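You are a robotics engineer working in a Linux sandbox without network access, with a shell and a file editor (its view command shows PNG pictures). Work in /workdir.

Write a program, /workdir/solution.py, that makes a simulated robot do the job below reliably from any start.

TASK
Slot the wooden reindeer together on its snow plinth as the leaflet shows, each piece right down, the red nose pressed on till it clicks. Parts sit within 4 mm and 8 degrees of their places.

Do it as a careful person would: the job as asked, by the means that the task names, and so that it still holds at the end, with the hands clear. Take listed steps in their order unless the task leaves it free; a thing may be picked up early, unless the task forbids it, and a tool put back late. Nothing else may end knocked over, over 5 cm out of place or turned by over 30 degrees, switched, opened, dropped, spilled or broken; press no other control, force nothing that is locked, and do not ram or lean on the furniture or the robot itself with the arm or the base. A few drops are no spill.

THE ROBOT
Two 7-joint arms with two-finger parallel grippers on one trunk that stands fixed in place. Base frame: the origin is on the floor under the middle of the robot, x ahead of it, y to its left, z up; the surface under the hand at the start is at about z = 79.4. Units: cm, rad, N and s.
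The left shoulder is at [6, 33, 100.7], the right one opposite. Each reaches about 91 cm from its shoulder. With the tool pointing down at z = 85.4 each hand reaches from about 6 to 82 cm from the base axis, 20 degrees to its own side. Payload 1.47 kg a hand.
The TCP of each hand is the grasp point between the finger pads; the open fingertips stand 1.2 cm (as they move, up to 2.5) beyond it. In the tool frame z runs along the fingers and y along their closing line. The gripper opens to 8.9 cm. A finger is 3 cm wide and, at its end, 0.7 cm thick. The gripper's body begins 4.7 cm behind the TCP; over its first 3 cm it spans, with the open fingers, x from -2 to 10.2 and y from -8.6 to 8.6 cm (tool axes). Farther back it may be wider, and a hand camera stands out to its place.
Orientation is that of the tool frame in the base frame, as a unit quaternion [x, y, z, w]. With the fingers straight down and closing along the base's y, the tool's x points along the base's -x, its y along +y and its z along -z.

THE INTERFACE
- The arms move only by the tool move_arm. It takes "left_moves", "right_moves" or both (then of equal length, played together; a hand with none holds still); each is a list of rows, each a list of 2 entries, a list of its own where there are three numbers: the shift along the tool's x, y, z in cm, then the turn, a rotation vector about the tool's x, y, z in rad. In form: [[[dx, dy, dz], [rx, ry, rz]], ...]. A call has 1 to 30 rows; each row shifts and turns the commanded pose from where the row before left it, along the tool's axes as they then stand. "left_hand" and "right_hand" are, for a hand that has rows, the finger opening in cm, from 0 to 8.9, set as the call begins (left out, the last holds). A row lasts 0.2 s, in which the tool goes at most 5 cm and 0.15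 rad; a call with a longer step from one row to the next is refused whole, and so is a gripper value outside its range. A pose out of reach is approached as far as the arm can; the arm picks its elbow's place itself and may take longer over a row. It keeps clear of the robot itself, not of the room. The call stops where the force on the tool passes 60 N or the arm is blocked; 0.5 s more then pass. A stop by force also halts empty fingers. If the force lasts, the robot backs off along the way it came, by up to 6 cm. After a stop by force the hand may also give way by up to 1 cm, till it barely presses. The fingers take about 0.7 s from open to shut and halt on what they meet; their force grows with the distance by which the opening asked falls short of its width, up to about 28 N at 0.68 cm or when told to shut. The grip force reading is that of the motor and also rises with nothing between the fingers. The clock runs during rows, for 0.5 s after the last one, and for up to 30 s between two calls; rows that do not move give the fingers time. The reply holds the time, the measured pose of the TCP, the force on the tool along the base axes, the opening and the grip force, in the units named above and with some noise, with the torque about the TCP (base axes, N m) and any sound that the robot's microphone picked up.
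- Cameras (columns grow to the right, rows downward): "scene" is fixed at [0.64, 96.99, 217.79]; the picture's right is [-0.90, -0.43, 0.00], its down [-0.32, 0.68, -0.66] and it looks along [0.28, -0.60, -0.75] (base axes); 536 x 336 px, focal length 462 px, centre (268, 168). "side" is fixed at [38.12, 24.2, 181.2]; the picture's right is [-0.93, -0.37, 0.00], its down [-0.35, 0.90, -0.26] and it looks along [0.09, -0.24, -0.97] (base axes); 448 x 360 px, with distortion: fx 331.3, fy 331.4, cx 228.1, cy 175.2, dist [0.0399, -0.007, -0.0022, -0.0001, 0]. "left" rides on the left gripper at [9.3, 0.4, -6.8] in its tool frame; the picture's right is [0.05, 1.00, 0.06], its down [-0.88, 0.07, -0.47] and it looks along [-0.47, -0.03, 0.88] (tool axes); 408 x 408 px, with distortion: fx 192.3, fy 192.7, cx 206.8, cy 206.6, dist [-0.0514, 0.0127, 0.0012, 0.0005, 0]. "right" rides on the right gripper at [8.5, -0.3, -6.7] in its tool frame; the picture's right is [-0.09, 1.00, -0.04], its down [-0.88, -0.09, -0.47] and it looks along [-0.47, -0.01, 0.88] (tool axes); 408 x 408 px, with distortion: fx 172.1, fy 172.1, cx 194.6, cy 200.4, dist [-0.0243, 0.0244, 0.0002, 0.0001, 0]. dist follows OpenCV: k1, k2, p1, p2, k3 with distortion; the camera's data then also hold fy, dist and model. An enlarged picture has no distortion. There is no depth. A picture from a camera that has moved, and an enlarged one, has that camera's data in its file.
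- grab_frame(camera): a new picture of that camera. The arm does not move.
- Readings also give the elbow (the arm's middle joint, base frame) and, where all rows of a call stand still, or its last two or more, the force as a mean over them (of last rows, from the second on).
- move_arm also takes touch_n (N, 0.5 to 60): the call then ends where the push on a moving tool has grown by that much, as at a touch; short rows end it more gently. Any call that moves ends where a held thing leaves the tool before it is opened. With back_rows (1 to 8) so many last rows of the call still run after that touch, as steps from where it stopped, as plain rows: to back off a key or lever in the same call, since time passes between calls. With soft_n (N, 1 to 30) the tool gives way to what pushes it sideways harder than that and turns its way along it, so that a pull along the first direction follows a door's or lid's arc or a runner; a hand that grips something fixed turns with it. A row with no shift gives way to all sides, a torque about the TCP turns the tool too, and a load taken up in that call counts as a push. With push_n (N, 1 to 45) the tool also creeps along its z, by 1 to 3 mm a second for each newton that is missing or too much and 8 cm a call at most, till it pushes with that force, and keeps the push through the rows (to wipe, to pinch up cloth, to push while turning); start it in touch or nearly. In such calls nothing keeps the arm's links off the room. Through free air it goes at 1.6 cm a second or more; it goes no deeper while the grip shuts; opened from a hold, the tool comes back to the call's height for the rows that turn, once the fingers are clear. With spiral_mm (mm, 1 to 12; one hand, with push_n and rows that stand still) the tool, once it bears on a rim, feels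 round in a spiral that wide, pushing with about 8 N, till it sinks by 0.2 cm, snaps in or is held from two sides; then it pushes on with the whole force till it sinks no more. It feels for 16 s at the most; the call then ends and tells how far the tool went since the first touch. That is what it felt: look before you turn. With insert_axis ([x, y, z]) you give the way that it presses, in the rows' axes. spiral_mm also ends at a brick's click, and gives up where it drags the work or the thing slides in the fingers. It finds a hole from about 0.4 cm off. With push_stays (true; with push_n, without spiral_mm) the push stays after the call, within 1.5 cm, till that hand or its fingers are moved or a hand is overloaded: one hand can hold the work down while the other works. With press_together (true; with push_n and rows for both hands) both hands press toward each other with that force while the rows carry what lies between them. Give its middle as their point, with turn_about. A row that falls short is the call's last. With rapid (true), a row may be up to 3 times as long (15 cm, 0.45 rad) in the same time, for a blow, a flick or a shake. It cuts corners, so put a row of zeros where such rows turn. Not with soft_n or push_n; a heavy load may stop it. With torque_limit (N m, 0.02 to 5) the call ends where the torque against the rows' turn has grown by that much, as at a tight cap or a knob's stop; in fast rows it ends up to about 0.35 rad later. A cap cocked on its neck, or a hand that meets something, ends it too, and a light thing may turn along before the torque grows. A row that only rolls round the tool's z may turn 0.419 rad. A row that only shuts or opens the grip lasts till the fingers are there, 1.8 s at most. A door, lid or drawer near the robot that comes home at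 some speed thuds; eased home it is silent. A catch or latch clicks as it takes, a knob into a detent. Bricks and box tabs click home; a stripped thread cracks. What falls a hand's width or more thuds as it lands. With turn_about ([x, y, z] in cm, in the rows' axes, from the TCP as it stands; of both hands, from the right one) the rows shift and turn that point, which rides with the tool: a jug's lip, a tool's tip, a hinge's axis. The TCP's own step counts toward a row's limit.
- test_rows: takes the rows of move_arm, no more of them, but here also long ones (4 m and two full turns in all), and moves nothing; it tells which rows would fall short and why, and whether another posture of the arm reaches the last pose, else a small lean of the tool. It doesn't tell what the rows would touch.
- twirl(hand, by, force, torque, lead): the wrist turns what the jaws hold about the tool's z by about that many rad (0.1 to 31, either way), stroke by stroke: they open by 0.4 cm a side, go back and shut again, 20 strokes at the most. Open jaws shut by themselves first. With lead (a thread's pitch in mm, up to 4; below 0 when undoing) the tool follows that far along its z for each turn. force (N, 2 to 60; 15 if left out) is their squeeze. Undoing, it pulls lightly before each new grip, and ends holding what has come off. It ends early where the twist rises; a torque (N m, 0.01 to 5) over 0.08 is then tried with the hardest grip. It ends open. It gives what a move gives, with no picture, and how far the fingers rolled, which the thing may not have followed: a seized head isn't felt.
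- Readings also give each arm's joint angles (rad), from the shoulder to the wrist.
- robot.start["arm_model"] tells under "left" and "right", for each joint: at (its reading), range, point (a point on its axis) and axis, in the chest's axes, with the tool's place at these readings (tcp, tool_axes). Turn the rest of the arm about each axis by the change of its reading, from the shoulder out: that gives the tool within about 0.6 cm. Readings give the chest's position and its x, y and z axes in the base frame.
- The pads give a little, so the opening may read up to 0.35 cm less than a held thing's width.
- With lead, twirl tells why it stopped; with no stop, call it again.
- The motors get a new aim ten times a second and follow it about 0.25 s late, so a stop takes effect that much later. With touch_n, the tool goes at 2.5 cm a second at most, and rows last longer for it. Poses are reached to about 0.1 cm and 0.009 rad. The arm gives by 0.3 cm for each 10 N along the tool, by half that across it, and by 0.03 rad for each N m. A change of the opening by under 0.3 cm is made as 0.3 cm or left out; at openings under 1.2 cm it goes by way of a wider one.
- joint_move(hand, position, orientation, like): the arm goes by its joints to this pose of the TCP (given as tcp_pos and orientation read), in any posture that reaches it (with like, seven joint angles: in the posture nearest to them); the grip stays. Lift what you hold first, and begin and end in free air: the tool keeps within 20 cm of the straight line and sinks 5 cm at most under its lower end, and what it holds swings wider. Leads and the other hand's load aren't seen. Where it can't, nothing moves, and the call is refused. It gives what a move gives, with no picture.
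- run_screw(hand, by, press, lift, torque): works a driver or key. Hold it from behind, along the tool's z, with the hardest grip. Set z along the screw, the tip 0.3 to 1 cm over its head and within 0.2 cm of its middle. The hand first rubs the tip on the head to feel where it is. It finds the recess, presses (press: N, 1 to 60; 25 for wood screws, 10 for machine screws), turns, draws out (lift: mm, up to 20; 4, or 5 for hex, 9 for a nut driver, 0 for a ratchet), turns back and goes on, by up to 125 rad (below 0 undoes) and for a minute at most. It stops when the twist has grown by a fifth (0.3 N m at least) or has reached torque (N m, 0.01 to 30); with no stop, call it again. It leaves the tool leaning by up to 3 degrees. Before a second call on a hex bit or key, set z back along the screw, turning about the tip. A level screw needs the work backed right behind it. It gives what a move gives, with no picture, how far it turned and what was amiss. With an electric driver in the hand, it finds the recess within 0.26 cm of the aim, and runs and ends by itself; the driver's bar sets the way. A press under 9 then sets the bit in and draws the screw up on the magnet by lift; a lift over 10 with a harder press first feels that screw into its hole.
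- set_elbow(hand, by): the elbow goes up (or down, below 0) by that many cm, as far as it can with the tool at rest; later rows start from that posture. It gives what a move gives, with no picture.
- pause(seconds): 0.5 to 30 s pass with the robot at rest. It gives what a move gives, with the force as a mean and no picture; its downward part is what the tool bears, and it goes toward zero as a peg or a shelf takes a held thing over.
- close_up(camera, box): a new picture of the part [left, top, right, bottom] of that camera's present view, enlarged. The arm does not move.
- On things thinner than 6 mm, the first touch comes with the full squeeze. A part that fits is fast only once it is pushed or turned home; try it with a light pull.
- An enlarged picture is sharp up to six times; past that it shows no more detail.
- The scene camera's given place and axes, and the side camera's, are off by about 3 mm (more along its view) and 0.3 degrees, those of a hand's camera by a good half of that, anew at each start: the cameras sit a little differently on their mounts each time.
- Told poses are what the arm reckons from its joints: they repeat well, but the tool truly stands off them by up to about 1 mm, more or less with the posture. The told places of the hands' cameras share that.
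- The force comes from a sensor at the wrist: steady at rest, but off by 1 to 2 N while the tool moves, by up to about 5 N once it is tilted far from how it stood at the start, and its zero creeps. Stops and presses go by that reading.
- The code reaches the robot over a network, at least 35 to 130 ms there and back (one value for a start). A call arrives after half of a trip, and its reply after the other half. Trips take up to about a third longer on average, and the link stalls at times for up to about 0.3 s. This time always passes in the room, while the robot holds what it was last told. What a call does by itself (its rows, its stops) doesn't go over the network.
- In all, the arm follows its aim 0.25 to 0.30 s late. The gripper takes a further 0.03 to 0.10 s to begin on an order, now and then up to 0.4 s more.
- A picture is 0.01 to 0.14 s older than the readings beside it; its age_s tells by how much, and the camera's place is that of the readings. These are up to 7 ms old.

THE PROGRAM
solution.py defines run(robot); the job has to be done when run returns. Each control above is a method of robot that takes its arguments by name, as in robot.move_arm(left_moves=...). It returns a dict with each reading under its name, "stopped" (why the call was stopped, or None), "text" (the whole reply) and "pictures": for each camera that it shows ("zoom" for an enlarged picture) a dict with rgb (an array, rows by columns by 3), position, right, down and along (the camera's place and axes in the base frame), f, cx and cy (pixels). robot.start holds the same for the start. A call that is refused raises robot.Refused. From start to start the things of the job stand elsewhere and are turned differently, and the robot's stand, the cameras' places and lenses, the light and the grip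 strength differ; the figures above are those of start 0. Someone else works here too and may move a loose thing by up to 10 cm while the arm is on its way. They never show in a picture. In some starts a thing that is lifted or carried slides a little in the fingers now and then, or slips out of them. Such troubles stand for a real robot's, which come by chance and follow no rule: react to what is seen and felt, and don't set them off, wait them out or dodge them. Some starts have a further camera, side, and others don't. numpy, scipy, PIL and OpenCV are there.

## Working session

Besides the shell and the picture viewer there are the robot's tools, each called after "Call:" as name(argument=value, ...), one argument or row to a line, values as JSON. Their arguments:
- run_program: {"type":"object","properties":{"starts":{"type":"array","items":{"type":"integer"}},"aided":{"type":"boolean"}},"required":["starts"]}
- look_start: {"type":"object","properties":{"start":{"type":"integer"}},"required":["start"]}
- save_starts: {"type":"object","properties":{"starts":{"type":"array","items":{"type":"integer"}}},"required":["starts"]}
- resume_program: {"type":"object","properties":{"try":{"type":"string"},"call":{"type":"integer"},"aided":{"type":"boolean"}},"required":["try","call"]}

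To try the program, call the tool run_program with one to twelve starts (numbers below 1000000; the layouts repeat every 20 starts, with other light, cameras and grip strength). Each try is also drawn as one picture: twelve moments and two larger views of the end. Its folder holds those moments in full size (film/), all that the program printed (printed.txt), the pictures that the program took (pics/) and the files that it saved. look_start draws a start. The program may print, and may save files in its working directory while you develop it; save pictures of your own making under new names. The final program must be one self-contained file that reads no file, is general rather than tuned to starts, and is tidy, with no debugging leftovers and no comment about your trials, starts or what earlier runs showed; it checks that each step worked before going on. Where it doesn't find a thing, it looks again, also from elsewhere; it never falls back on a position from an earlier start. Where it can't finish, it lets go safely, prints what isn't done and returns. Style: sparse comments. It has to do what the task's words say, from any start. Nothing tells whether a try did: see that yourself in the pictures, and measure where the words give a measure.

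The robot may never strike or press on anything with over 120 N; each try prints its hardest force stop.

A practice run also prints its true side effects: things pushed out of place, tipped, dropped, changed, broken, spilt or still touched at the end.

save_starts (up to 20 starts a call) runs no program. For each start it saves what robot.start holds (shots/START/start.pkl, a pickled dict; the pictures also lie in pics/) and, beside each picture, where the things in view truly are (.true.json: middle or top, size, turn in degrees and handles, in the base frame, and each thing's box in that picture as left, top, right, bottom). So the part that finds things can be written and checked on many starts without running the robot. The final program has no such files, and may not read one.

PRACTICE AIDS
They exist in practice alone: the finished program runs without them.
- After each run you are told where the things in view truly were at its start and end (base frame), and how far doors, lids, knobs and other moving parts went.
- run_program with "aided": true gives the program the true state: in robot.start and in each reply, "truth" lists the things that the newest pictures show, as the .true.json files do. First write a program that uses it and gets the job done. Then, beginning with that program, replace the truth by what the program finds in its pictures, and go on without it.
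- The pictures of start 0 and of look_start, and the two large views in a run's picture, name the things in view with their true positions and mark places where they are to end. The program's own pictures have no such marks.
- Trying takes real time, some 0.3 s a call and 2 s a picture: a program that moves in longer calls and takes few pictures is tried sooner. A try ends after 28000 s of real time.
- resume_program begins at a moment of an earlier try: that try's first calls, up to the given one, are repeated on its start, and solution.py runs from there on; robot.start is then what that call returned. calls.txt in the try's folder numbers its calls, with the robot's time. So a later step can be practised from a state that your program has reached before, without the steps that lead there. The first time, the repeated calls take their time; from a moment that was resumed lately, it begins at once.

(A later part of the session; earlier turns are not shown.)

```bash
cd /workdir && cat src/o_hand.py
```

```text
# ---------------------------------------------------------------- choosing grasps

# goal: which way round the part is to sit, or None where it is only taken up.
Plan = namedtuple('Plan', 'arm grasp goal')


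def cheapest(candidates):
    """Yields (cost, item) in rising order. Each item gives its cost term by term, so poor ones take little time."""
    heap = [(0.0, i, item, terms) for i, (item, terms) in enumerate(candidates)]
    while heap:
        cost, i, item, terms = heapq.heappop(heap)
        term = next(terms, None)
        if term is None:
            yield cost, item
        elif term < np.inf:
            heapq.heappush(heap, (cost + term, i, item, terms))


def first(ranked):
    return next((item for _, item in ranked), None)


class Planner:
    """Rates the grasps of one part by room and reach, where it is and where it is to go."""

    def __init__(self, bench, part, seats):
        self.bench, self.part, self.seats = bench, part, seats
        self.others, self.own, self.known = bench.obstacles([part]), part.cloud(), {}
        self.grasps = grasps_of(part)

    def once(self, key, function, *arguments):
            self.known[key] = function(*arguments)

    def effort(self, arm, T, lift, grain):
        key = (arm, grain, *np.round(T[:3, 3] / grain), *np.round(T[:3, :3].ravel() * 12 / grain))
        return self.once(key, self.bench.effort, arm, T, lift)

    def pick_cost(self, T, grasp):
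        if self.bench.above_floor(T, grasp.width) < -0.05 or hand_clearance(T, grasp.wide, self.own) < 0.12:
            return np.inf
        free = room(T, grasp.wide, way_in(T), self.others)
        return 1.5 * max(0, 0.6 - free) if free > 0.15 else np.inf

    def put_cost(self, T, grasp):
        free = min(room(T, grasp.loose, way, self.others) for way in (UP, -T[:3, 2]))
        return 1.5 * max(0, 0.45 - free) if free > 0.12 and self.bench.above_floor(T, grasp.width) > 0.1 else np.inf

    def terms(self, arm, grasp, goal, picks):
        yield grasp.cost + arm.failures
        stations = []
        if picks:
            T = self.part.T @ grasp.hand
            stations.append((T, 2.5, self.pick_cost))
            yield 0.03 * max(0, 10 - arm.out * T[1, 3])
        if goal is not None:
            T = self.seats(grasp)[goal] @ grasp.hand
            stations.append((T, 8.0, self.put_cost))
            yield 0.5 * (1 + T[2, 2]) + 0.15 * apart(stations[0][0], T)[1] if T[2, 2] < 0.1 else np.inf
        rough = sum(self.effort(arm, T, lift, 4.0) for T, lift, _ in stations)
        yield rough
        for T, _, cost in stations:
            yield self.once(T.tobytes(), cost, T, grasp)
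        yield sum(self.effort(arm, T, lift, 0.01) for T, lift, _ in stations) - rough

    def plans(self, grasps, arms, picks=True, puts=True):
        goals = range(1 + (self.part.kind != 'body')) if puts else [None]
        return cheapest((Plan(*choice), self.terms(*choice, picks)) for choice in product(arms, grasps, goals))

    def direct(self):
        return first(self.plans([grasp for grasp in self.grasps if grasp.by != 'edges'], self.bench.arms))

    def meeting(self, giver, taker):
        """A pose of the part in which both hands hold it with ease, leaning toward each other."""
        bench, skyline = self.bench, self.once('skyline', self.bench.skyline)
        a, b = giver.grasp.hand, taker.grasp.hand
        wedge = pose((a[:3, 3] + b[:3, 3]) / 2, pointing(a[:3, 2] + b[:3, 2], a[:3, 2]))
        turns = sorted(product((0.0, 0.3, -0.3), (-0.3, 0.1, -0.7), (0.0, 0.5, -0.5)), key=np.linalg.norm)
        for turn in turns[:14]:
            R = rot(turn) @ pointing(-UP, heading(-giver.arm.out * np.pi / 2))
            T = pose(bench.board.at(CLEARING), R) @ inverse(wedge)
            hands = [(giver.arm, T @ a), (taker.arm, T @ b)]
            cloud = apply(T @ inverse(self.part.T), self.own)
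            lift = max((skyline[bench.cells(cloud)] + 2 - cloud[:, 2]).max(),
                       *(bench.cruise(arm, H, H, skyline) - H[2, 3] for arm, H in hands))
            hands.append((taker.arm, T @ b @ pose(-UP * STAND_OFF)))
            if all(bench.effort(arm, shifted(H, UP * lift), 3.0) < 0.7 for arm, H in hands):
                return shifted(T, UP * lift)
        return None

    def passing(self):
        """Plans for a hand that takes the part up and for the one that takes it over, and where the two meet."""
        best, tried = (np.inf, None), 0
        if not self.grasps:
            return None
        pads = np.array([apply(g.hand, [(x, y * g.loose, fingertip(g.width)) for x in (-PAD, 0, PAD)
                                        for y in (-0.5, 0.5)]) for g in self.grasps])
        aheads = np.array([g.hand[:3, 2] for g in self.grasps])
        for cost, taker in self.plans(face_grasps(self.part), self.bench.arms, picks=False):
            if cost + self.grasps[0].cost > best[0] - 0.6 or tried > 40:
                break
            T = taker.grasp.hand
            x, _, z = np.moveaxis(apply(inverse(T), pads), 2, 0)
            clear = ((np.abs(x) > PAD + 0.4) | (z > 2.9)).all(1) & (np.abs(aheads @ T[:3, 2] + 0.3) < 0.6)
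            givers = self.plans(compress(self.grasps, clear), [taker.arm.other], puts=False)
            for more, giver in islice(givers, 30):
                if cost + more > best[0] - 0.1:
                    break
                points = apply(giver.grasp.hand, hand_points(giver.grasp.loose, 5))
                if room(T, TAKE_OVER, -T[:3, 2], points) > 0.3:
                    meeting, tried = self.meeting(giver, taker), tried + 1
                    if meeting is not None:
                        best = (cost + more, (giver, taker, meeting))
                    break
        note('passing', best[0], tried)  #D
        return best[1]


# ---------------------------------------------------------------- handling parts

class Handler(Scout):
    def hold(self, arm, part, grasp):
        self.held[arm] = (part, grasp._replace(hand=inverse(part.T) @ arm.T))

    def close_on(self, arm, grasp, hand, way):
        """Grips, if the fingers got to where they were sent. On a miss they open and draw back."""
        if (arm.T[:3, 3] - hand[:3, 3]) @ way < 0.35:
            arm.grip(0.0)
        note('grip', arm.width, grasp.width, arm.force, arm.T[:3, 3] - hand[:3, 3])  #D
        if abs(arm.width - grasp.width) < (0.3 if grasp.by == 'faces' else 0.55):
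            return True
        arm.grip(grasp.wide)
        arm.move(shifted(arm.T, way * 7), step=1.5)
        return False

    def pick(self, part, plan):
        """Takes the part, if it is still where it was seen."""
        arm, grasp = plan.arm, plan.grasp
        hand = part.T @ grasp.hand
        way = way_in(hand)
        note('pick', part.kind, arm.side, grasp.by, grasp.cost, 'tip', apply(grasp.hand, [0, 0, 2.5]), grasp.hand[:3, 1], grasp.hand[:3, 2], 'z', hand[:3, 2])  #D
        over = np.clip(part.outline()[:, 2].max() - hand_lowest(hand, grasp.wide), 0, 5) + 2.5
        self.reach(arm, arm.chain.eased(shifted(hand, way * over), 0.15), grasp.wide)
        if not self.confirm(part, [arm.look(part.outline(), 1.0)]):
            raise self.lost(part, 'has been moved')
        self.settle(part)
        hand = arm.chain.eased(part.T @ grasp.hand, CANT)
        if grasp.by == 'edges':
            # feel for what the part lies on; the fingertips reach farther as they close
            sink = (fingertip(grasp.width) - fingertip(grasp.wide)) * -hand[2, 2]
            arm.move(shifted(hand, way * 1.2), step=1.0)
            arm.move(shifted(hand, -way * (sink + 0.45)), step=0.2, touch_n=3)
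            arm.move(shifted(arm.T, way * (sink + 0.06)))
        else:
            arm.move(shifted(hand, way * (over - 1.5)), hand, step=0.5, touch_n=4)
        if not self.close_on(arm, grasp, hand, way):
            arm.failures += 1
            raise self.lost(part, 'was missed by the fingers')
        if grasp.by != 'edges':
            part.T = arm.T @ inverse(grasp.hand)
        self.hold(arm, part, grasp)
        self.go(arm, shifted(arm.T, UP * 2.5), step=0.7)

    def release(self, arm, back=5.0):
        """Opens a little and draws the fingers back."""
        arm.grip(self.held.pop(arm)[1].loose)
        self.go(arm, shifted(arm.T, -back * arm.T[:3, 2]), step=1.2, rest=2)

    def fit_piece(self, part, pictures, frame, scope, knobs=()):
        """Fits a part, starting afresh within `scope` of its pose while the pictures disagree. True if they agree."""
        before, best, spread = part.T, (0.0, part.T), np.minimum(scope, 1.6) / 4
        for count, moved in enumerate(frame @ nudges(150, scope)):
            part.T = moved @ inverse(frame) @ before
            traces = fit(pictures, [part], self.things(), [pose_knob([part], spread, moved), *knobs],
                         (0.6, 0.4, 0.25, 0.12, 0.07))
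            merit = agreement(traces, least=35)
            if merit > best[0] + 0.06:
                best = (merit, part.T)
                info = (count, [(t.count, round(float(agreement([t])), 2)) for t in traces])  #D
            if best[0] > 0.8 - 0.0005 * count:
                break
        part.T = best[1] if best[0] > 0.55 else before
        note('  piece', part.kind, shot('piece', pictures, [part]), best[0], six(before, part.T), *(info if best[0] else ()), off(part))  #D
        return best[0] > 0.55

    def fit_load(self, arm, pictures, knobs=()):
        """Measures how a part sits in the fingers, in which it may have slid or swung."""
        self.follow()
        part, grasp = self.held[arm]
        scope = {'ball': [1.2, 0.8, 1.2, 0, 0, 0], 'faces': [2.6, 0.24, 2.6, 0, 0.7, 0],
                 'edges': [1.2, 0.5, 1.2, 0.3, 0.6, 0.3]}[grasp.by]
        seen = self.fit_piece(part, pictures, arm.T @ pose(UP * 1.8), scope, knobs)
        self.hold(arm, part, grasp)
        return seen

    def pass_over(self, part, giver, taker, meeting):
        """One hand takes the part up as it lies, and the other takes it from that hand by its faces."""
        self.pick(part, giver)
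        self.reach(giver.arm, meeting @ self.held[giver.arm][1].hand)
        giver.arm.busy = True
        arm, grasp = taker.arm, taker.grasp
        note('take', arm.side, 'tip', apply(grasp.hand, [0, 0, 2.5]), grasp.hand[:3, 2], apply(inverse(self.board.T), part.middle), giver.arm.T[:3, 2])  #D
        ahead = apply(inverse(part.T @ grasp.hand), part.outline())
        over = fingertip(0) + 2.0 - ahead[np.abs(ahead[:, 0]) < 4, 2].min()
        self.reach(arm, part.T @ grasp.hand @ pose(-UP * STAND_OFF), TAKE_OVER)
        for back in (over + 3, over):
            self.go(arm, part.T @ grasp.hand @ pose(-UP * back), step=2.0, rest=2)
            pictures = [hand.look(part.outline(), 1.0) for hand in (arm, giver.arm)]
            if not self.fit_load(giver.arm, pictures, [place_knob(pictures[1], 0.15)]):
                raise Trouble('the %s was not seen in the fingers' % part.kind)
        hand = part.T @ grasp.hand
        self.go(arm, hand @ pose(-UP * (over - 1)), hand, step=0.5, touch_n=4)
        if not self.close_on(arm, grasp._replace(wide=TAKE_OVER), hand, -hand[:3, 2]):
            raise Trouble('the %s could not be taken over' % part.kind)
        self.held[arm] = (part, grasp)
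        giver.arm.busy, arm.busy = False, True
        self.release(giver.arm, 10.0)

    def resting_place(self, arm):
        """A pose of the hand that rests its load on a free spot, as nearly upright (or flat) as the hand allows."""
        part, grasp = self.held[arm]
        up = -grasp.hand[1, :3] * np.sign(grasp.hand[1, 2]) if grasp.by == 'edges' else grasp.hand[2, :3]
        own, others = apply(inverse(arm.T), part.cloud()), self.obstacles([part])
        standing = others[others[:, 2] > self.level + 0.1][::2]

        def terms(T, cost):
            yield cost
            cloud = apply(T, own)
            free = np.ptp(self.floor(cloud)) == 0 and cdist(cloud[::4], standing).min() > 1.5
            yield 0.0 if free and self.above_floor(T, grasp.width) > -0.05 else np.inf
            yield 0.0 if room(T, grasp.loose, UP, standing) > 0.5 else np.inf
            yield self.effort(arm, T, 4.0)

        candidates, tilt = [], np.arccos(np.clip(-up[2], -1, 1))
        for lean in np.r_[tilt, np.arange(0, tilt, 0.15)]:
            axis = rot(lean * unit(np.cross(-UP, up))) @ -UP
            for yaw, aside in product(np.arange(12) * np.pi / 6, (0, -6, 6, 12)):
                R = rot(UP * yaw) @ pointing(axis, np.cross(axis, [0.1, 1, 0.1])).T
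                cloud = own @ R.T
                T = pose(self.board.at(CLEARING + [aside, 0, 0]) - [*cloud[:, :2].mean(0), cloud[:, 2].min()], R)
                candidates.append((T, terms(T, 2 * (tilt - lean) + 0.02 * abs(aside) + 0.1 * apart(arm.T, T)[1])))
        return first(cheapest(candidates))

    def put_down(self, arm):
        part, T = self.held[arm][0], self.resting_place(arm)
        note('put down', part.kind, None if T is None else ((T @ inverse(self.held[arm][1].hand))[:3, 2], T[:3, 2]))  #D
        if T is None or not self.travel(arm, shifted(T, 2 * UP)):
            T = shifted(arm.T, UP * (self.level - part.outline()[:, 2].min()))
        self.go(arm, shifted(T, -UP), step=0.2, touch_n=2.5)
        self.release(arm)
        self.lose(part)

    def inspect_nose(self, nose, place):
        """Finds the nose near a place. Returns the way that its hole opens, or None where that is out of sight."""
        around = place + 2.5 * spiral(12)
        u, v, high = apply(inverse(self.board.T), place) / self.board.scale
        pictures = [self.look_from(self.nearer(place), around, [u + aside, v - back, high + more])
                    for aside, back, more in ((0, -2, 26), (11, 10, 21), (-11, 10, 21))]
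        self.last_seen['nose'] = Thing('nose', nose.plate, self.stretch, pose(place - UP * NOSE_FLAT))
        if not self.locate(nose, [Evidence(picture, self.board) for picture in pictures], None, LYING):
            raise Lost('the nose is not where it was')
        return spot_hole(nose, pictures)

    def roll(self, nose, hole):
        """Rolls the nose onto its hole under shut fingertips. Returns where to, or None for want of room."""
        radius, others = NOSE_RADIUS * self.stretch.mean(), self.obstacles([nose])
        others = others[others[:, 2] > self.level + 0.1]

        def stroke(way, angle, facing):
            # the hand rocks through what the fingertips are too narrow to roll
            rock = max(0.0, angle - 1.8)
            for share in np.linspace(0, 1, 5):
                R = rot(np.cross(UP, way) * rock * (share - 0.5)) @ pointing(-UP, way)
                contact = [radius * (angle - rock) * (0.5 - share), 0, fingertip(0) + radius]
                yield pose(nose.middle + way * radius * angle * share - R @ contact, R @ rot(UP * facing))

        def terms(arm, poses, end, cost):
            yield cost + 0.1 * apart(arm.T, poses[0])[1] + 0.3 * (arm is not self.nearer(end))
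            track = np.linspace(nose.middle, end, 6)
            level = (self.floor(np.vstack([p + 2.5 * spiral(20) for p in track])) == self.level).all()
            yield 0.0 if level and cdist(track, others).min() > 1.8 else np.inf
            yield 0.0 if min(room(T, 0.0, UP, others) for T in poses) > 0.4 else np.inf
            yield sum(self.effort(arm, T, 4.0, 0.0) for T in poses[::4])

        candidates = []
        for way in (heading(np.arctan2(hole[1], hole[0]) + turn) for turn in np.arange(12) * np.pi / 6):
            angle, miss = np.arctan2(hole @ way, -hole[2]) % (2 * np.pi) - 0.2, abs(hole @ np.cross(UP, way))
            for arm, facing in product(self.arms, (0.0, np.pi)) if miss < 0.15 and angle < 3.1 else ():
                option = (arm, list(stroke(way, angle, facing)), nose.middle + way * radius * angle)
                candidates.append((option, terms(*option, 3 * miss)))
        arm, poses, end = first(cheapest(candidates)) or (None,) * 3
        note('roll', arm and arm.side, end)  #D
        if arm:
            self.reach(arm, shifted(poses[0], 1.5 * UP), 0.0)
            arm.move(shifted(poses[0], -0.4 * UP), step=0.15, touch_n=2.5)
            sunk = arm.T[:3, 3] - poses[0][:3, 3]
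            arm.move(*(shifted(T, sunk) for T in poses), step=0.3, turn=0.05, push_n=5)
            note('rolled', sunk, arm.T[:3, 3] - poses[-1][:3, 3], arm.force, off(nose))  #D
            arm.move(shifted(arm.T, 0.5 * UP), shifted(arm.T, 2 * UP), step=0.3)
        return end

    def stand_nose(self, nose):
        """Gets the nose to stand on its hole. One that has fallen is first rolled about until the hole shows."""
        place = nose.middle
        set_up = 'nose' not in self.last_seen and self.floor(place) == self.level
        for turn in range(8):
            hole = self.inspect_nose(nose, place)
            if hole is None and set_up:
                return
            place = self.roll(nose, 0.8 * heading(1.7 * turn) + 0.6 * UP if hole is None else hole)
            set_up = hole is not None and place is not None
            if place is None:
                self.clear(nose)
                place = self.last_seen['nose'].middle
        raise Trouble('the nose would not stand on its hole')

    def clear(self, part):
        """Moves a part, as it lies, to a free spot."""
        planner = Planner(self, part, None)
        plan = first(planner.plans(planner.grasps, self.arms, puts=False))
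        if plan is None:
            raise Trouble('no grasp was found for the %s' % part.kind)
        self.pick(part, plan)
        self.put_down(plan.arm)
```

```bash
cd /workdir && cat src/p_build.py
```

```text
# ---------------------------------------------------------------- building

class Builder(Handler):
    def supports(self, step):
        kind = 'legs' if step.kind == 'body' else 'body'
        return [self.plinth] if step.kind == 'legs' else [part for part in self.built if part.kind == kind]

    def seat(self, step):
        """Where a step's part belongs, going by the latest sight of what bears it."""
        supports = self.supports(step)
        if step.kind != 'body':
            return pose(supports[0].at([step.x, 0, step.z]), supports[0].T[:3, :3] @ rot(UP * np.pi / 2))
        front, back = (legs.at([0, 0, step.z + 3]) for legs in supports)
        ahead = unit((front - back) * [1, 1, 0])
        up = sum(legs.T[:3, 2] for legs in supports)
        up = unit(up - ahead * (up @ ahead))
        return pose((front + back) / 2 - up * 3 * self.stretch[1], pointing(up, ahead))

    def seats(self, step, grasp):
        """The ways round in which a part fits. On the snout the fingers have to close across the body."""
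        turn = np.arctan2(-grasp.hand[1, 1], grasp.hand[0, 1]) if step.kind == 'nose' else 0.0
        seat = self.seat(step)
        return [seat @ pose(R=rot(UP * (turn + more))) for more in (0.0, np.pi)[:1 + (step.kind != 'body')]]

    def misfit(self, step, part):
        """How far a part is from its seat: sideways, upward, and the angle."""
        seat = self.seat(step)
        x, y, z = apply(inverse(seat), part.at(UP * step.entry / 2)) - UP * step.entry / 2 * self.stretch[1]
        if step.kind == 'nose':
            return np.hypot(x, y), z, 0.0
        return np.hypot(x, y), z, min(apart(T, part.T)[1] for T in self.seats(step, None))

    def sits(self, step, part):
        aside, up, angle = self.misfit(step, part)
        note('SEATED', step.name, aside, up, np.degrees(angle))  #D
        return aside < 0.3 and up < 0.22 and angle < 0.11

    def joint(self, step):
        """Points round the place where a step's part meets its support."""
        long = 7.5 if step.kind == 'body' else 3.2
        corners = np.meshgrid([-long, long], [-2, 2], [step.entry - 2, step.entry + 5])
        return apply(self.seat(step), np.stack(corners, -1).reshape(-1, 3))

    def fit_supports(self, step, pictures):
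        """Follows the reindeer, which slides easily, and then the pieces that bear this step's part."""
        supports, whole = self.supports(step), [self.plinth, *self.built]
        self.set_plinth(self.plinth.T)
        olds = [s.T for s in supports]  #D
        cameras = [place_knob(pictures[0], 0.05), place_knob(pictures[1], 0.08)]
        fit(pictures, supports, self.things(), [pose_knob(whole, [0.3, 0.3, 0, 0, 0, 0.02])] + cameras,
            (0.6, 0.4, 0.25))
        spread = [0.1, 0.1, 0, 0, 0, 0.01] if step.kind == 'legs' else [0.1, 0.1, 0.08, 0.012, 0.004, 0.006]
        traces = fit(pictures, supports, self.things(), [pose_knob([s], spread) for s in supports] + cameras,
                     (0.25, 0.12, 0.07))
        note('  support', shot('support', pictures, supports), [(t.count, round(float(agreement([t])), 2)) for t in traces], [six(o, s.T) for o, s in zip(olds, supports)], pictures[1].offset)  #D
        return agreement(traces) > 0.6

    def measure(self, arm, step, part):
        """Fits a part and its support to both hands' pictures. Tells for each whether the pictures agree."""
        points = np.vstack([self.joint(step), part.T[:3, 3] + 2 * spiral(6)])
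        pictures = [hand.look(points, 1.5) for hand in (arm, arm.other)]
        support = self.fit_supports(step, pictures)
        if arm in self.held:
            return support, self.fit_load(arm, pictures)
        scope = [1.2, 1.2, 1.2, 0, 0, 0] if part.kind == 'nose' else [0.7, 0.7, 2.4, 0.16, 0.2, 0.16]
        return support, self.fit_piece(part, pictures, pose(part.middle, part.T[:3, :3]), scope)

    def observe(self, arm, step, part):
        """Measures, looking again from elsewhere while the pictures leave doubt."""
        for sides in ((0.35, 0.6), (1.2, 1.0), (0.0, 0.8), None):
            support, piece = self.measure(arm, step, part)
            if support and piece:
                return
            if sides:
                self.watch(arm.other, self.joint(step), [arm.q], sides + (0.8, 0.5))
                if not support:
                    self.refind_plinth([hand.look() for hand in self.arms])
        raise Trouble('the %s and its place were not both seen' % step.name)

    def aim(self, step, plan, height, nudge=(0, 0)):
        """The pose of the held part at this height over its seat."""
        seat = self.seats(step, self.held[plan.arm][1])[plan.goal]
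        return seat @ pose([0, nudge[0], height * self.stretch[1]], rot(UP * nudge[1]))

    def line_up(self, step, part, plan, nudge):
        """Brings the part just over its seat by sight."""
        arm = plan.arm

        def hand(above):
            return self.aim(step, plan, step.entry + above, nudge) @ self.held[arm][1].hand

        for _ in range(4):
            self.observe(arm, step, part)
            distance, angle = apart(arm.T, hand(0.7))
            if distance < 0.25 and angle < 0.03:
                break
            if distance > 4.5 or angle > 0.25:
                self.reach(arm, arm.chain.eased(hand(2.0), 0.06))
            else:
                self.go(arm, hand(0.7), step=1.0, turn=0.06, rest=2)
        if apart(arm.T, hand(0.7))[1] > 0.008:
            self.go(arm, hand(0.55), step=0.15, touch_n=2.5)

    def lower(self, step, part, plan, nudge):
        """Lowers the part by feel, aiming afresh before each narrow place. Tells whether it went in."""
        def sink(height, force, aside=nudge):
            # the wrist turns only in coarse steps, so the foot of the part is aimed by shifting alone
            way = self.aim(step, plan, height, aside)[:3, 3] - part.T[:3, 3]
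            self.go(plan.arm, shifted(plan.arm.T, way), step=0.25 if force > 3 else 0.15, touch_n=force)
            return self.misfit(step, part)[1] / self.stretch[1]

        stops = [(step.entry + 0.35, 2.5), (step.entry + 0.15, 2.5)]
        if step.mesh < step.entry:
            stops += [(step.mesh + 0.4, 4), (step.mesh + 0.2, 4)]
        for height, force in stops + [(0.2, 2.0) if step.kind == 'nose' else (-0.4, 4)]:
            up = sink(height, force)
            if up > height + 0.45:
                break
        if step.kind != 'nose' and 0.2 < up < step.mesh - 0.1:
            up = sink(-0.4, 9, (0, 0))
        note('down', np.array(self.misfit(step, part)), six(self.aim(step, plan, 0), part.T))  #D
        return up < step.mesh - 0.42

    def insert(self, step, part, plan):
        arm = plan.arm
        self.check_plinth(arm.other)
        self.reach(arm, arm.chain.eased(self.aim(step, plan, step.entry + 3.5) @ self.held[arm][1].hand, 0.09))
        if not arm.other.watching:
            self.watch(arm.other, self.joint(step), [arm.q])
        for nudge in NUDGES:
            self.line_up(step, part, plan, nudge)
            if self.lower(step, part, plan, nudge):
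                return
            self.go(arm, shifted(arm.T, UP * (step.entry + 1.2 - self.misfit(step, part)[1])), step=0.6, rest=2)
        raise Trouble('the %s did not go in' % step.name)

    def fingertips_on(self, point, arms, others=()):
        """An arm and a pose that set shut fingertips on a point of the reindeer from above."""
        points = self.obstacles()
        points = points[points[:, 2] > point[2] + 0.3]

        def terms(arm, T, cost):
            yield cost + 0.3 * (arm is not arms[0]) + 0.1 * apart(arm.T, T)[1]
            yield 2 * self.effort(arm, T, 6.0, 0.0) if room(T, 0.0, UP, points) > 0.1 else np.inf
            yield np.inf if others and self.gap(arm, arm.chain.posture(T)[0], others) < 0 else 0.0

        candidates = []
        for arm, turn, tilt in product(arms, np.arange(4) * np.pi / 2, (0.0, 0.1, 0.2, 0.4)):
            for lean in (0.0, -0.3, 0.3):
                R = self.plinth.T[:3, :3] @ rot([tilt, lean, 0]) @ pointing(-UP, heading(turn))
                T = pose(point - fingertip(0) * R[:, 2], R)
                candidates.append(((arm, T), terms(arm, T, 2 * tilt + 6 * abs(lean) + 0.5 * abs(np.cos(turn)))))
        best = first(cheapest(candidates))
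        if best is None:
            raise Trouble('no hand can press there')
        return best

    @property
    def rump(self):
        return self.supports(STEPS[-1])[0].at([-LEG_X, 0, BACK_HIGH])

    def press(self, step, part, arm):
        """Pushes a piece right down with shut fingertips."""
        up, bodies = self.misfit(step, part)[1], self.supports(STEPS[-1])
        # legs that already bear the body are pressed through its back
        T = bodies[0].T @ pose([step.x / 2 * self.stretch[0], 0, 0]) if step.kind == 'legs' and bodies else part.T
        points = apply(inverse(T), np.vstack([thing.cloud() for thing in {part, *self.built}]))
        top = points[np.linalg.norm(points[:, :2], axis=1) < 1.2, 2].max()
        arm, T = self.fingertips_on(apply(T, UP * top), [arm, arm.other])
        self.reach(arm, shifted(T, 2 * UP), 0.0)
        arm.move(shifted(T, -UP * (up + 0.7)), step=0.2, touch_n=18)
        arm.move(shifted(arm.T, 5 * UP), step=1.5)
        part.T = shifted(part.T, -UP * up / 2)
        self.watch(arm.other, self.joint(step), [arm.q])
        return arm

    def click_nose(self, part, clicks):
        """Presses the nose home while the other hand holds the rump down against the leverage."""
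        presser, helper = self.right, self.left
        presser.busy = helper.busy = False
        top = self.fingertips_on(part.middle + UP * NOSE_RADIUS * self.stretch[1], [presser])[1]
        rump = self.fingertips_on(self.rump, [helper], [presser.chain.posture(top)[0]])[1]
        self.reach(presser, shifted(top, 2 * UP), 0.0)
        presser.busy = True
        self.reach(helper, shifted(rump, 2 * UP), 0.0)
        helper.move(shifted(rump, -0.4 * UP), step=0.2, touch_n=2.5)
        rump = helper.T
        helper.push(rump, 12, push_stays=True)
        presser.move(shifted(top, -0.4 * UP), step=0.2, touch_n=3)
        top = presser.T
        for force in (6, 10, 14, 18, 22, 26, 30, 34, 38, 42, 45, 45):
            if self.clicks > clicks:
                break
            helper.push(rump, max(12, force), push_stays=True)
            presser.push(top, force)
            note('nose', force, presser.force, helper.force, presser.T[:3, 3] - top[:3, 3], helper.T[:3, 3] - rump[:3, 3])  #D
        for arm in (presser, helper):
            arm.move(shifted(arm.T, 5 * UP), step=0.4)
        self.watch(helper, self.joint(STEPS[3]), [presser.q])
        return self.clicks > clicks

    @property
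    def clicks(self):
        return self.left.clicks + self.right.clicks

    def take(self, step, part, plan):
        """Sets the other hand to watch the seat, out of the way, and takes the part."""
        arm, grasp = plan.arm, plan.grasp
        pick, put = (T @ grasp.hand for T in (part.T, self.seats(step, grasp)[plan.goal]))
        route = [arm.chain.posture(arm.chain.eased(T, CANT))[0] for T in (pick, put)]
        route += arm.chain.postures(raised(pick, put[2, 3] + 8), shifted(put, 8 * UP), 4)
        self.watch(arm.other, self.joint(step), route)
        self.pick(part, plan)

    def fetch(self, step):
        """Gets a part for this step into a hand, in a grasp that suits its seat."""
        if all(part.T is None for part in self.loose if part.kind == step.kind) or self.disturbed:
            self.search(step.kind)
        parts = [part for part in self.loose if part.kind == step.kind and part.T is not None]
        planners = []
        for part in sorted(parts, key=lambda part: np.linalg.norm(part.middle - self.plinth.middle)):
            if step.kind == 'nose':
                self.stand_nose(part)
            self.settle(part)
            planners.append(Planner(self, part, lambda grasp: self.seats(step, grasp)))
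        for planner in planners:
            plan = planner.direct()
            if plan is not None:
                self.take(step, planner.part, plan)
                return planner.part, plan
        for planner in planners if step.kind != 'nose' else ():
            passing = planner.passing()
            if passing is not None:
                self.pass_over(planner.part, *passing)
                return planner.part, passing[1]
        self.clear(parts[0])
        raise Trouble('no grasp suits the %s' % step.name)

    def attempt(self, step):
        part, plan = self.fetch(step)
        arm, clicks = plan.arm, self.clicks
        arm.busy = True
        try:
            self.insert(step, part, plan)
            self.release(arm)
        except Lost:
            if np.linalg.norm((self.last_seen[step.kind].middle - self.seat(step)[:3, 3])[:2]) > 5:
                raise
            # it may have fallen into its seat
            part.T = self.seat(step)
            arm.move(shifted(arm.T, 5 * UP), rest=2)
            self.watch(arm.other, self.joint(step), [arm.q])
        try:
            self.observe(arm, step, part)
        except Trouble:
            raise self.lost(part, 'is not in its place') from None
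        if step.kind == 'nose':
            if self.misfit(step, part)[0] > 0.35 or not any(self.click_nose(part, clicks) for _ in range(2)):
                raise Trouble('the nose did not click')
            arm = self.right
            self.built[part] = inverse(self.plinth.T) @ self.seat(step)
            self.observe(arm, step, part)
        self.press_home(step, part, arm)

    def press_home(self, step, part, arm):
        """Presses a measured part until it is seen to sit right, and counts it as built."""
        for presses in range(3):
            if self.sits(step, part):
                self.built[part] = inverse(self.plinth.T) @ part.T
                return
            if presses < 2 and step.kind != 'nose' and self.misfit(step, part)[0] < 0.6:
                arm.busy = False
                arm = self.press(step, part, arm)
                self.observe(arm, step, part)
        raise Trouble('the %s does not sit right' % step.name)

    def review(self, count):
        """Looks over the first steps again and presses down what has risen."""
        points = np.vstack([part.outline() for part in self.built])
        for arm in self.arms:
            self.watch(arm, points)
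        for step, part in list(zip(STEPS, self.built))[:count]:
            if all(self.measure(self.right, step, part)) and not self.sits(step, part):
                self.watch(self.left, self.joint(step), [self.right.q], (0.35, 0.6, 0.8))
                self.observe(self.right, step, part)
                self.press_home(step, part, self.right)
                for arm in self.arms:
                    self.watch(arm, points)

    def free_hands(self):
        for arm in self.arms:
            arm.busy = False
        while self.caught:
            self.held.update([self.caught.popitem()])
        for arm in list(self.held):
            with suppress(Trouble):
                self.put_down(arm)

    def build(self, step):
        self.left.failures = self.right.failures = 0
        for tries in range(TRIES):
            try:
                if tries and self.supports(STEPS[-1]):
                    self.review(3)
                if len(self.built) == STEPS.index(step):
                    self.attempt(step)
                return
            except Trouble as trouble:
                note('TROUBLE', trouble)  #D
                if tries == TRIES - 1 or isinstance(trouble, Gone):
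                    raise
            finally:
                self.free_hands()


def run(robot):
    builder = Builder(robot)
    try:
        builder.survey()
        for step in STEPS:
            builder.build(step)
        builder.review(len(STEPS))
        print('The reindeer is built.')
    except Trouble as trouble:
        undone = [step.name for step in STEPS[len(builder.built):]] or ['the last check']
        print('Not done: %s (%s).' % (', '.join(undone), trouble))
    if builder.board.T is not None:
        builder.free_hands()
        for arm in builder.arms:
            with suppress(Trouble):
                builder.park(arm)
```

```bash
cd /workdir && cat src/h_search.py src/n_scout.py
```

```text
# ---------------------------------------------------------------- searching for parts

PAIRS = np.triu_indices(3)


def silhouette(picture, thing, mask):
    points = thing.outline()
    if ((points - picture.T[:3, 3]) @ picture.T[:3, 2]).min() > 1:
        for polygon in thing.plate.shadows(np.round(picture.project(points)).astype(np.int32)):
            cv2.fillPoly(mask, [polygon], 1)


class Evidence:
    """What the pixels of a picture look like against the board, and how its edges run in the board's axes."""

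    def __init__(self, picture, board):
        self.picture = picture
        u, v = np.meshgrid(np.arange(*BOARD[:2], 0.5), np.arange(*BOARD[2:], 0.5))
        pixels = picture.project(board.at(np.c_[u.ravel(), v.ravel(), 0 * u.ravel()]))
        pixels = pixels[picture.inside(pixels)]
        soft = cv2.GaussianBlur(picture.smooth, (0, 0), 0.6)
        colours = tint(soft)
        ground = sample(colours, pixels) if len(pixels) > 50 else colours.reshape(-1, 3)
        light, red, yellow = np.moveaxis(colours - np.median(ground, axis=0), 2, 0)
        self.red = ramp(red - 0.5 * np.abs(yellow), 0.35, 0.6)
        self.dark = ramp(light, -0.3, -0.7) * (1 - self.red)
        self.dark *= 1 - cv2.morphologyEx(self.dark, cv2.MORPH_OPEN, np.ones((int(picture.f / 20),) * 2, np.uint8))
        self.light = ramp(light, 0.15, 0.4)
        self.wood = ramp(red + yellow, 0.15, 0.35) * (1 - self.red)

        gx, gy = (cv2.Sobel(np.log(soft + 25), -1, i, 1 - i) / 8 for i in (1, 0))
        power = (gx * gx + gy * gy).mean(2) + 0.035 ** 2
        c, s = ((v.mean(2) / power)[..., None] for v in (gx * gx - gy * gy, 2 * gx * gy))
        axes = board.T[:3, :3].T @ picture.T[:3, :3]
        grid = np.stack(np.meshgrid(*(np.arange(n) for n in picture.size)), -1)
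        a, b = (axes[:, i] - (grid[..., i, None] - picture.centre[i]) / picture.f * axes[:, 2] for i in (0, 1))
        (a1, a2), (b1, b2) = ([w[..., k] for k in PAIRS] for w in (a, b))
        self.runs = c * (b1 * b2 - a1 * a2) - s * (a1 * b2 + b1 * a2)

        far = picture.T[:3, 3] + 60 * picture.rays(grid[4::8, 4::8])
        # the room's floor, which shows in front of the table, looks much like the parts
        v = apply(inverse(board.T), picture.on_level(grid[4::8, 4::8], board.T[2, 3]))[..., 1] / board.stretch[0]
        brown = cv2.morphologyEx(self.wood, cv2.MORPH_OPEN, np.ones((int(picture.f / 6),) * 2, np.uint8))
        hidden = 1.0 * ((v < BOARD[2] - 8) | (v < BOARD[2] - 2) & (brown[4::8, 4::8] > 0.3))
        for T, opening in picture.hands:
            hidden += hand_hides(T, opening, picture.T[:3, 3], far.reshape(-1, 3)).reshape(hidden.shape)
        self.hidden = cv2.resize(hidden, tuple(picture.size)) > 0.01

    def free(self, known):
        """The pixels that neither a hand nor a known thing accounts for."""
        mask = self.hidden.astype(np.uint8)
        for thing in known:
            silhouette(self.picture, thing, mask)
        return 1 - cv2.dilate(mask, np.ones((3, 3), np.uint8))

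    def layers(self, kind, known):
        """Votes for a cut edge, a face and the six terms of an edge's run, then each pixel's weight."""
        face = {'saddle': self.red, 'tail': 0.5 - 0.5 * self.red, 'antlers': 0.5 + 0.3 * self.wood,
                'plinth': self.light}.get(kind, self.wood)
        votes = np.dstack([self.dark, np.maximum(face, 0.5 * self.dark) - 0.5, self.runs, np.ones_like(face)])
        votes = cv2.GaussianBlur((votes * self.free(known)[..., None]).astype(np.float32), (0, 0), 1.0)
        return [np.ascontiguousarray(v) for v in np.split(votes, 3, axis=2)]


class Scan:
    """Votes of several pictures, level by level over a zone of the board, for where one part is."""

    CELL = 0.25

    def __init__(self, part, evidence, known, board, zone):
        self.part, self.board, self.levels = part, board, {}
        self.layers = [(e.picture, e.layers(part.kind, known)) for e in evidence]
        self.low = np.array(zone[::2]) * board.stretch[0]
        self.size = np.ceil((np.array(zone[1::2]) * board.stretch[0] - self.low) / self.CELL).astype(int)
        self.pad = int(0.6 * np.linalg.norm(part.plate.high - part.plate.low) / self.CELL) + 2

    def votes(self, level):
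        if level not in self.levels:
            total, corner = 0, [*(self.low - self.pad * self.CELL), level * self.CELL]
            for picture, layers in self.layers:
                K = np.array([[picture.f, 0, picture.centre[0]], [0, picture.f, picture.centre[1]], [0, 0, 1]])
                M = inverse(picture.T) @ self.board.T
                H = K @ np.column_stack([M[:3, 0] * self.CELL, M[:3, 1] * self.CELL, apply(M, corner)])
                total += np.dstack([cv2.warpPerspective(layer, H, tuple(self.size + 2 * self.pad),
                                                        flags=cv2.INTER_LINEAR | cv2.WARP_INVERSE_MAP)
                                    for layer in layers])
            self.levels[level] = np.ascontiguousarray(np.moveaxis(total[..., :8] / (total[..., 8:] + 0.7), 2, 0))
        return self.levels[level]

    def probes(self, A, spins):
        """Points of the part, each with the weights that it gives to the eight votes at each spin."""
        plate, upright = self.part.plate, abs(A[2, 2]) < 0.5
        top = 0.0 if upright else plate.half * np.sign(A[2, 2])
        cut, inner, rim, tangents = (v[::max(1, len(v) // n)] for v, n in (
            (plate.points[plate.normals @ A[2, :2] > 0.45], 30), (plate.inner, 30), (plate.points, 70),
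            (plate.tangents, 70)))
        for layer, (points, side) in enumerate(((cut, 0.0), (inner, top))):
            yield from (((*point, side), np.eye(8)[[layer]] / len(points)) for point in points)
        for i, (point, tangent) in enumerate(zip(rim, unit(tangents @ A[:3, :2].T))):
            runs = spins @ tangent
            terms = runs[:, PAIRS[0]] * runs[:, PAIRS[1]] * (2 - np.eye(3))[PAIRS]
            yield (*point, plate.half * (-1) ** i if upright else top), np.pad(2 / len(rim) * terms, ((0, 0), (2, 0)))

    def poses(self, R, height, count):
        """The likeliest poses, with their scores, of the part tilted by R with its lowest point at this height."""
        plate, rest = self.part.plate, pose(R=R)
        middle = apply(rest @ self.part.shaping, (plate.low + plate.high) / 2)
        rest[:3, 3] = [-middle[0], -middle[1], height - apply(rest @ self.part.shaping, plate.corners)[:, 2].min()]
        A, body = rest @ self.part.shaping, self.part.kind == 'body'
        repeats = 2 if R[2, 2] > 0.99 and not body else 1
        turns = np.radians(np.arange(0, 360 / repeats, 3 if body else 5))
        spins = np.array([rot(UP * turn) for turn in turns])
        scores = np.zeros((len(turns), self.size[1], self.size[0]), np.float32)
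        for point, weights in self.probes(A, spins[1::3]):
            place = apply(A, point) / self.CELL
            votes = np.tensordot(weights.astype(np.float32), self.votes(round(place[2])), 1)
            for k, (i, j, _) in enumerate(np.round(spins @ place).astype(int) + self.pad):
                scores[k] += votes[k // 3 % len(votes), j:j + self.size[1], i:i + self.size[0]]
        found = []
        for _ in range(count):
            k, j, i = np.unravel_index(scores.argmax(), scores.shape)
            place = [*(self.low + self.CELL * np.array([i, j])), 0]
            found.append((scores[k, j, i], self.board.T @ pose(place, spins[k]) @ rest))
            scores[np.cos((turns - turns[k]) * repeats) > 0.8, max(j - 5, 0):j + 6, max(i - 5, 0):i + 6] = -9
        return found

    def standing(self):
        return self.poses(np.eye(3), 0.0, 5)

    def lying(self):
        heights = np.array([-BOARD_THICK, 0, HOLDER_HIGH / 2, HOLDER_HIGH, PLINTH_HIGH]) * self.board.stretch[1]
        found = [v for R in self.faces() for height in heights for v in self.poses(R, height, 4)]
        return best_of(found, 10) + [v for height in heights[[0, -1]] for v in self.poses(np.eye(3), height, 2)]

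    def leaning(self):
        return best_of([v for R in self.faces() for tilt in (0.25, 0.5, 0.8, 1.1, 1.35, 1.57)
                        for way in np.arange(8) * np.pi / 4 for height in (0.0, 1.5)
                        for v in self.poses(rot(tilt * heading(way)) @ R, height, 1)], 24)

    def faces(self):
        return [rot([sign * np.pi / 2, 0, 0]) for sign in (1, -1)[:1 + (self.part.kind == 'body')]]


def best_of(scored, count):
    return sorted(scored, key=lambda v: -v[0])[:count]


def red_balls(evidence, known, radius):
    """Places where red blobs of the nose's size meet in two pictures."""
    rays, places = [], []
    for e in evidence:
        stats, middles = cv2.connectedComponentsWithStats(((e.red > 0.5) * e.free(known)).astype(np.uint8))[2:]
        for area, middle in zip(stats[1:, 4], middles[1:]):
            ray = e.picture.rays(middle)
            if area > 20:
                rays.append((e.picture.T[:3, 3], unit(ray), np.sqrt(area / np.pi / (ray @ ray) ** 1.5) / e.picture.f))
    for i, a in enumerate(rays):
        for b in rays[:i]:
            if np.linalg.norm(a[0] - b[0]) < 4:
                continue
            lengths = np.linalg.lstsq(np.c_[a[1], -b[1]], b[0] - a[0], rcond=None)[0]
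            ends = [v[0] + v[1] * length for v, length in zip((a, b), lengths)]
            sizes = lengths * [a[2], b[2]] / radius
            if np.linalg.norm(ends[0] - ends[1]) < 0.7 and sizes.min() > 0.55 and sizes.max() < 1.35 \
                    and all(np.linalg.norm(ends[0] - place) > 0.5 for place in places):
                places.append(np.mean(ends, 0))
    return places


def spot_hole(nose, pictures):
    """The way that the nose's hole opens, or None if no picture shows its rim, the one sharp ring on the bead."""
    ways, angles = spiral(6000), np.arange(20) * np.pi / 10
    ways = ways[ways[:, 2] > 0.1]
    a = unit(np.cross(ways, [0.3, 1.0, 0.1]))
    ring = a[:, None] * np.cos(angles)[:, None] + np.cross(ways, a)[:, None] * np.sin(angles)[:, None]
    scores, weights = np.zeros(len(ways)), np.full(len(ways), 0.3)
    for picture in pictures:
        light = np.log(picture.smooth[..., 0] + 10)
        rings = [sample(light, picture.project(nose.middle + (NOSE_FLAT * ways[:, None] + r * ring) * nose.stretch[0]))
                 for r in (0.28, 0.34, 0.4, 0.46, 0.52)]
        sharp = np.percentile(np.subtract(rings[2:], rings[:-2]).max(0), 25, axis=1)
        weight = ramp(ways @ unit(picture.T[:3, 3] - nose.middle), 0.3, 0.6)
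        scores += weight * sharp
        weights += weight
    scores /= weights
    note('hole', 100 * scores.max(), 100 * np.median(scores), ways[scores.argmax()], np.degrees(np.arccos(-ways[scores.argmax(), 2])), off(nose), shot('hole', pictures, [nose]))  #D
    return unit(np.maximum(scores - 0.85 * scores.max(), 0) @ ways) if scores.max() > 0.06 else None


# ---------------------------------------------------------------- finding everything

class Scout(Bench):
    def find_plinth(self):
        found = [oval for data in self.robot.start['pictures'].values() for oval in ovals(Picture(data))]
        high = max(arm.T[2, 3] for arm in self.arms)
        for x, y in ((38, 22), (46, 16), (32, 16), (52, 30)):
            for arm in sorted(self.arms, key=lambda a: a.out * a.T[1, 3]):
                T = pose([x, arm.out * y, high], pointing(-UP, heading(np.pi)))
                q = arm.chain.posture(T)[0]
                if q is not None:
                    arm.jump(T, q)
            if match_ovals(found) is None:
                for camera in self.robot.start['pictures']:
                    found += ovals(Picture(self.robot.grab_frame(camera=camera)['pictures'][camera]))
            if match_ovals(found) is not None:
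                self.plinth.T, self.stretch[:] = match_ovals(found)
                self.board.T = self.plinth.T
                return
        raise Trouble('the plinth was not found')

    def photograph(self, arm, zone):
        """Three pictures of a zone of the board."""
        grid = np.meshgrid(np.linspace(*zone[:2], 4), np.linspace(*zone[2:], 3), [0, 8])
        points = self.board.at(np.stack(grid, -1).reshape(-1, 3))
        u, v = np.clip(np.mean(zone[:2]), -26, 26), np.clip(np.mean(zone[2:]), -14, 4)
        return [self.look_from(arm, points, [u + arm.out * aside, v - back, high])
                for aside, back, high in ((0, 3, 38), (12, 19, 32), (-12, 19, 32))]

    def survey(self):
        """Finds the plinth and the parts, the kit's stretch, and how the hand cameras truly sit."""
        self.find_plinth()
        rim, close, wide = self.plinth.outline(), [], []
        for arm, zone in zip(self.arms, ZONES):
            close.append(self.look_from(arm, rim, [-2 * arm.out, -9, 26]))
            R = pointing(-UP, self.board.T[:3, 0] * arm.out)
            if self.travel(arm, pose(self.board.at([-3 * arm.out, -2, 27]) - R @ arm.mount[:3, 3], R), rest=2):
                close.append(arm.look(rim, 0.8))
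            close.append(self.look_from(arm, rim, [-24 * arm.out, -19, 22]))
            wide.append(self.photograph(arm, zone))

        plinth, level = self.plinth, [1, 1, 1, 0, 0, 0.05]
        plinth.T, self.stretch[:] = match_ovals([oval for p in close for oval in ovals(p)]) or (plinth.T, self.stretch)
        fit(close, [plinth], [plinth], [pose_knob([plinth], level), stretch_knob(self.stretch, [0.05, 0.03])],
            (0.8, 0.5, 0.3))
        cameras = [mount_knob(arm) for arm in self.arms] + [place_knob(picture) for picture in close]
        traces = fit(close, [plinth], [plinth], [pose_knob([plinth], level), stretch_knob(self.stretch, [0.05, 0.03])]
                     + cameras)
        if agreement(traces) < 0.6:
            raise Trouble('the plinth was not recognised')
        self.board.T = plinth.T
        self.holders = [Thing('holder', holder(length), self.stretch, pose(self.board.at([u, v, 0]), plinth.T[:3, :3]))
                        for u, v, length in HOLDERS]
        for pictures, zone in zip(wide, ZONES):
            self.identify(pictures, zone, STANDING)
        found = [part for part in self.parts if part.T is not None and part.kind != 'nose']
        for part in found:
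            self.settle(part)
        knobs = [pose_knob([part], [0.3, 0.3, 0.01, 0.01, 0.003, 0.05]) for part in found]
        knobs += [pose_knob([plinth], [0.1, 0.1, 0, 0, 0, 0.01])]
        knobs += [place_knob(picture) for picture in sum(wide, [])] + [stretch_knob(self.stretch, [0.01, 0.04])]
        traces = fit(close + sum(wide, []), found + [plinth], self.things(), knobs + cameras)
        note('survey', shot('survey', close + sum(wide, []), self.things()), self.stretch * 100, [(p.kind, round(float(agreement(traces, p)), 2)) for p in found], [a.correction[:3, 3] for a in self.arms])  #D

    def guesses(self, part, evidence, zone, extent):
        """Batches of poses to try, the likeliest kind of pose first, each with how far off they may be."""
        if part.kind == 'nose':
            places = red_balls(evidence, self.things([part]), NOSE_RADIUS * self.stretch[0])
            mouths = [place - UP * NOSE_FLAT * self.stretch[1] for place in places if place[2] < self.level + 4]
            yield [pose(mouth, self.board.T[:3, :3]) for mouth in mouths], [0.5, 0.5, 0.5, 0, 0, 0]
            return
        # the second scan also counts the pixels of the holders, behind which a small part can all but vanish
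        scan, rescan = (Scan(part, evidence, self.things(but), self.board, np.add(zone, [-6, 6, -6, 6]))
                        for but in ([part], [part] + self.holders))
        upright, anyhow = [0.5, 0.5, 0.1, 0.03, 0.01, 0.1], [0.7, 0.7, 0.7, 0.2, 0.2, 0.2]
        yield [thing.T for thing, (u, v, _) in zip(self.holders, HOLDERS)
               if zone[0] < u < zone[1] and zone[2] < v < zone[3] and part.kind != 'body'], upright
        if part.kind in self.last_seen:
            last = self.last_seen[part.kind]
            frame = pose(last.middle)
            yield [frame @ nudge @ inverse(frame) @ last.T for nudge in nudges(12, [0.8] * 3 + [0.3] * 3)], anyhow
        for poses in (scan.standing, rescan.standing):
            yield [T for score, T in poses() if score > 0.3], upright
        for poses in [scan.lying, rescan.lying] * (extent >= LYING) + [scan.leaning] * (extent >= LEANING):
            yield [T for score, T in poses() if score > 0.2], anyhow

    def merit(self, part, traces):
        """How well the pictures bear out a pose. Edges seen end-on, or those of another part, prove nothing."""
        shown = sorted(agreement([trace]) for trace in traces)
        if len(shown) < 2 or shown[-2] < 0.5:
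            return 0.0
        if part.kind != 'nose':
            faces = [t for t in traces if abs(unit(t.picture.T[:3, 3] - part.middle) @ part.T[:3, 1]) > 0.2]
            others = [p for p in self.things([part, self.plinth, *self.holders]) if p.kind != 'nose']
            if all(agreement([t]) < 0.6 for t in faces) or any(part.overlap(other) > 0.25 for other in others):
                return 0.0
        return agreement(traces, least=len(part.plate.points))

    def locate(self, part, evidence, zone, extent):
        best, pictures = (0.7, None), [e.picture for e in evidence]
        for poses, spread in self.guesses(part, evidence, zone, extent):
            for part.T in poses:
                traces = fit(pictures, [part], self.things(), [pose_knob([part], spread, pose(part.middle))],
                             (spread[0], 0.45, 0.3, 0.15, 0.08))
                best = max(best, (self.merit(part, traces), part.T), key=lambda v: v[0])
                if best[0] > 0.88:
                    break
            if best[0] > 0.78:
                break
        part.T = best[1]
        if part.T is not None: note('found' if not extent else 'FOUND', part.kind, best[0], apply(inverse(self.board.T), part.middle), 'y', self.board.T[:3, :3].T @ part.T[:3, 1], 'z', self.board.T[:3, :3].T @ part.T[:3, 2], off(part))  #D
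        return part.T is not None

    def identify(self, pictures, zone, extent):
        """Looks in the pictures for each part whose place is not known."""
        evidence, absent = [Evidence(picture, self.board) for picture in pictures], set()
        for part in self.parts:
            if part.T is None and part.kind not in absent and not self.locate(part, evidence, zone, extent):
                absent.add(part.kind)

    def nearer(self, point):
        return self.left if point[1] > 0 else self.right

    def search(self, kind):
        """Looks for a loose part of this kind, first where it was last seen, then all over the board and round it."""
        zones, places = [MIDDLE_ZONE, *ZONES], []
        if kind in self.last_seen:
            u, v = apply(inverse(self.board.T), self.last_seen[kind].middle)[:2] / self.stretch[0]
            places.append(((u - 12, u + 12, v - 12, min(v + 12, 14)), LEANING))
            zones.sort(key=lambda zone: abs(zone[0] + zone[1] - 2 * u))
        places += [(zone, LYING) for zone in zones + OUTER_ZONES]
        places += [(np.add(zone, [4, 4, 3, 3]), LEANING) for zone in zones]
        missing = [part for part in self.parts if part.kind == kind and part.T is None]
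        for zone, extent in places:
            pictures = self.photograph(self.nearer(self.board.at([np.mean(zone[:2]), np.mean(zone[2:]), 0])), zone)
            for part in self.loose:
                if part.T is not None and not self.confirm(part, pictures):
                    self.lose(part)
            self.identify(pictures, zone, extent)
            note('search', kind, np.array(zone), shot('search', pictures, self.loose), usage())  #D
            self.disturbed = False
            if all(part.T is not None for part in missing):
                return
        if all(part.T is None for part in self.loose if part.kind == kind):
            raise Gone('the %s was not found' % kind)

    def refind_plinth(self, pictures):
        """Looks for the plinth, with all that stands on it, round where it was."""
        whole, before = [self.plinth, *self.built], self.plinth.T
        u, v = apply(inverse(self.board.T), before[:3, 3])[:2] / self.stretch[0]
        scan = Scan(self.plinth, [Evidence(picture, self.board) for picture in pictures], self.things(whole),
                    self.board, (u - 13, u + 13, v - 13, v + 13))
        best = (0.6, before)
        for T in [before] + [T for _, T in scan.standing()]:
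            self.set_plinth(T if T[:3, 0] @ before[:3, 0] > 0 else T @ pose(R=rot(UP * np.pi)))
            merit = agreement(fit(pictures, [self.plinth], self.things(), [pose_knob(whole, [1, 1, 0, 0, 0, 0.1])],
                                  (1.0, 0.6, 0.3, 0.15)))
            best = max(best, (merit, self.plinth.T), key=lambda v: v[0])
        self.set_plinth(best[1])
        note('refind', best[0], six(before, best[1]), shot('refind', pictures, [self.plinth]))  #D

    def check_plinth(self, arm):
        before = self.plinth.T
        there = self.confirm(self.plinth, [arm.look()])
        self.plinth.T = before
        if not there:
            self.refind_plinth([hand.look() for hand in self.arms])

    def set_plinth(self, T):
        self.plinth.T = T
        for part, place in self.built.items():
            part.T = T @ place

    def settle(self, part):
        """Takes a part that is nearly upright or flat on the ground to be just so."""
        middle, points = part.middle, part.outline()
        if np.ptp(self.floor(points)) > 0 and part.kind != 'nose':
            return
        for axis in (part.T[:3, 2], part.T[:3, 1], -part.T[:3, 1]):
            if axis[2] > np.cos(0.05):
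                part.T = pose(middle, rot(np.cross(axis, UP))) @ pose(-middle) @ part.T
        low = part.outline()[:, 2].min() - self.floor(middle)
        if abs(low) < 0.3:
            part.T = shifted(part.T, -low * UP)

    def confirm(self, part, pictures):
        """Refines a loose part's pose. False where the pictures show that it is no longer there."""
        before, frame = part.T, pose(part.middle)
        spread = [0.2, 0.2, 0.08] + ([0, 0, 0] if part.kind == 'nose' else [0.01, 0.01, 0.03])
        traces = fit(pictures, [part], self.things(), [pose_knob([part], spread, frame)])
        note('confirm', part.kind, shot('confirm', pictures, [part]), agreement(traces), [t.count for t in traces], six(before, part.T))  #D
        if agreement(traces) > 0.5:
            return True
        part.T = before
        return sum(trace.count for trace in traces) < 20
```

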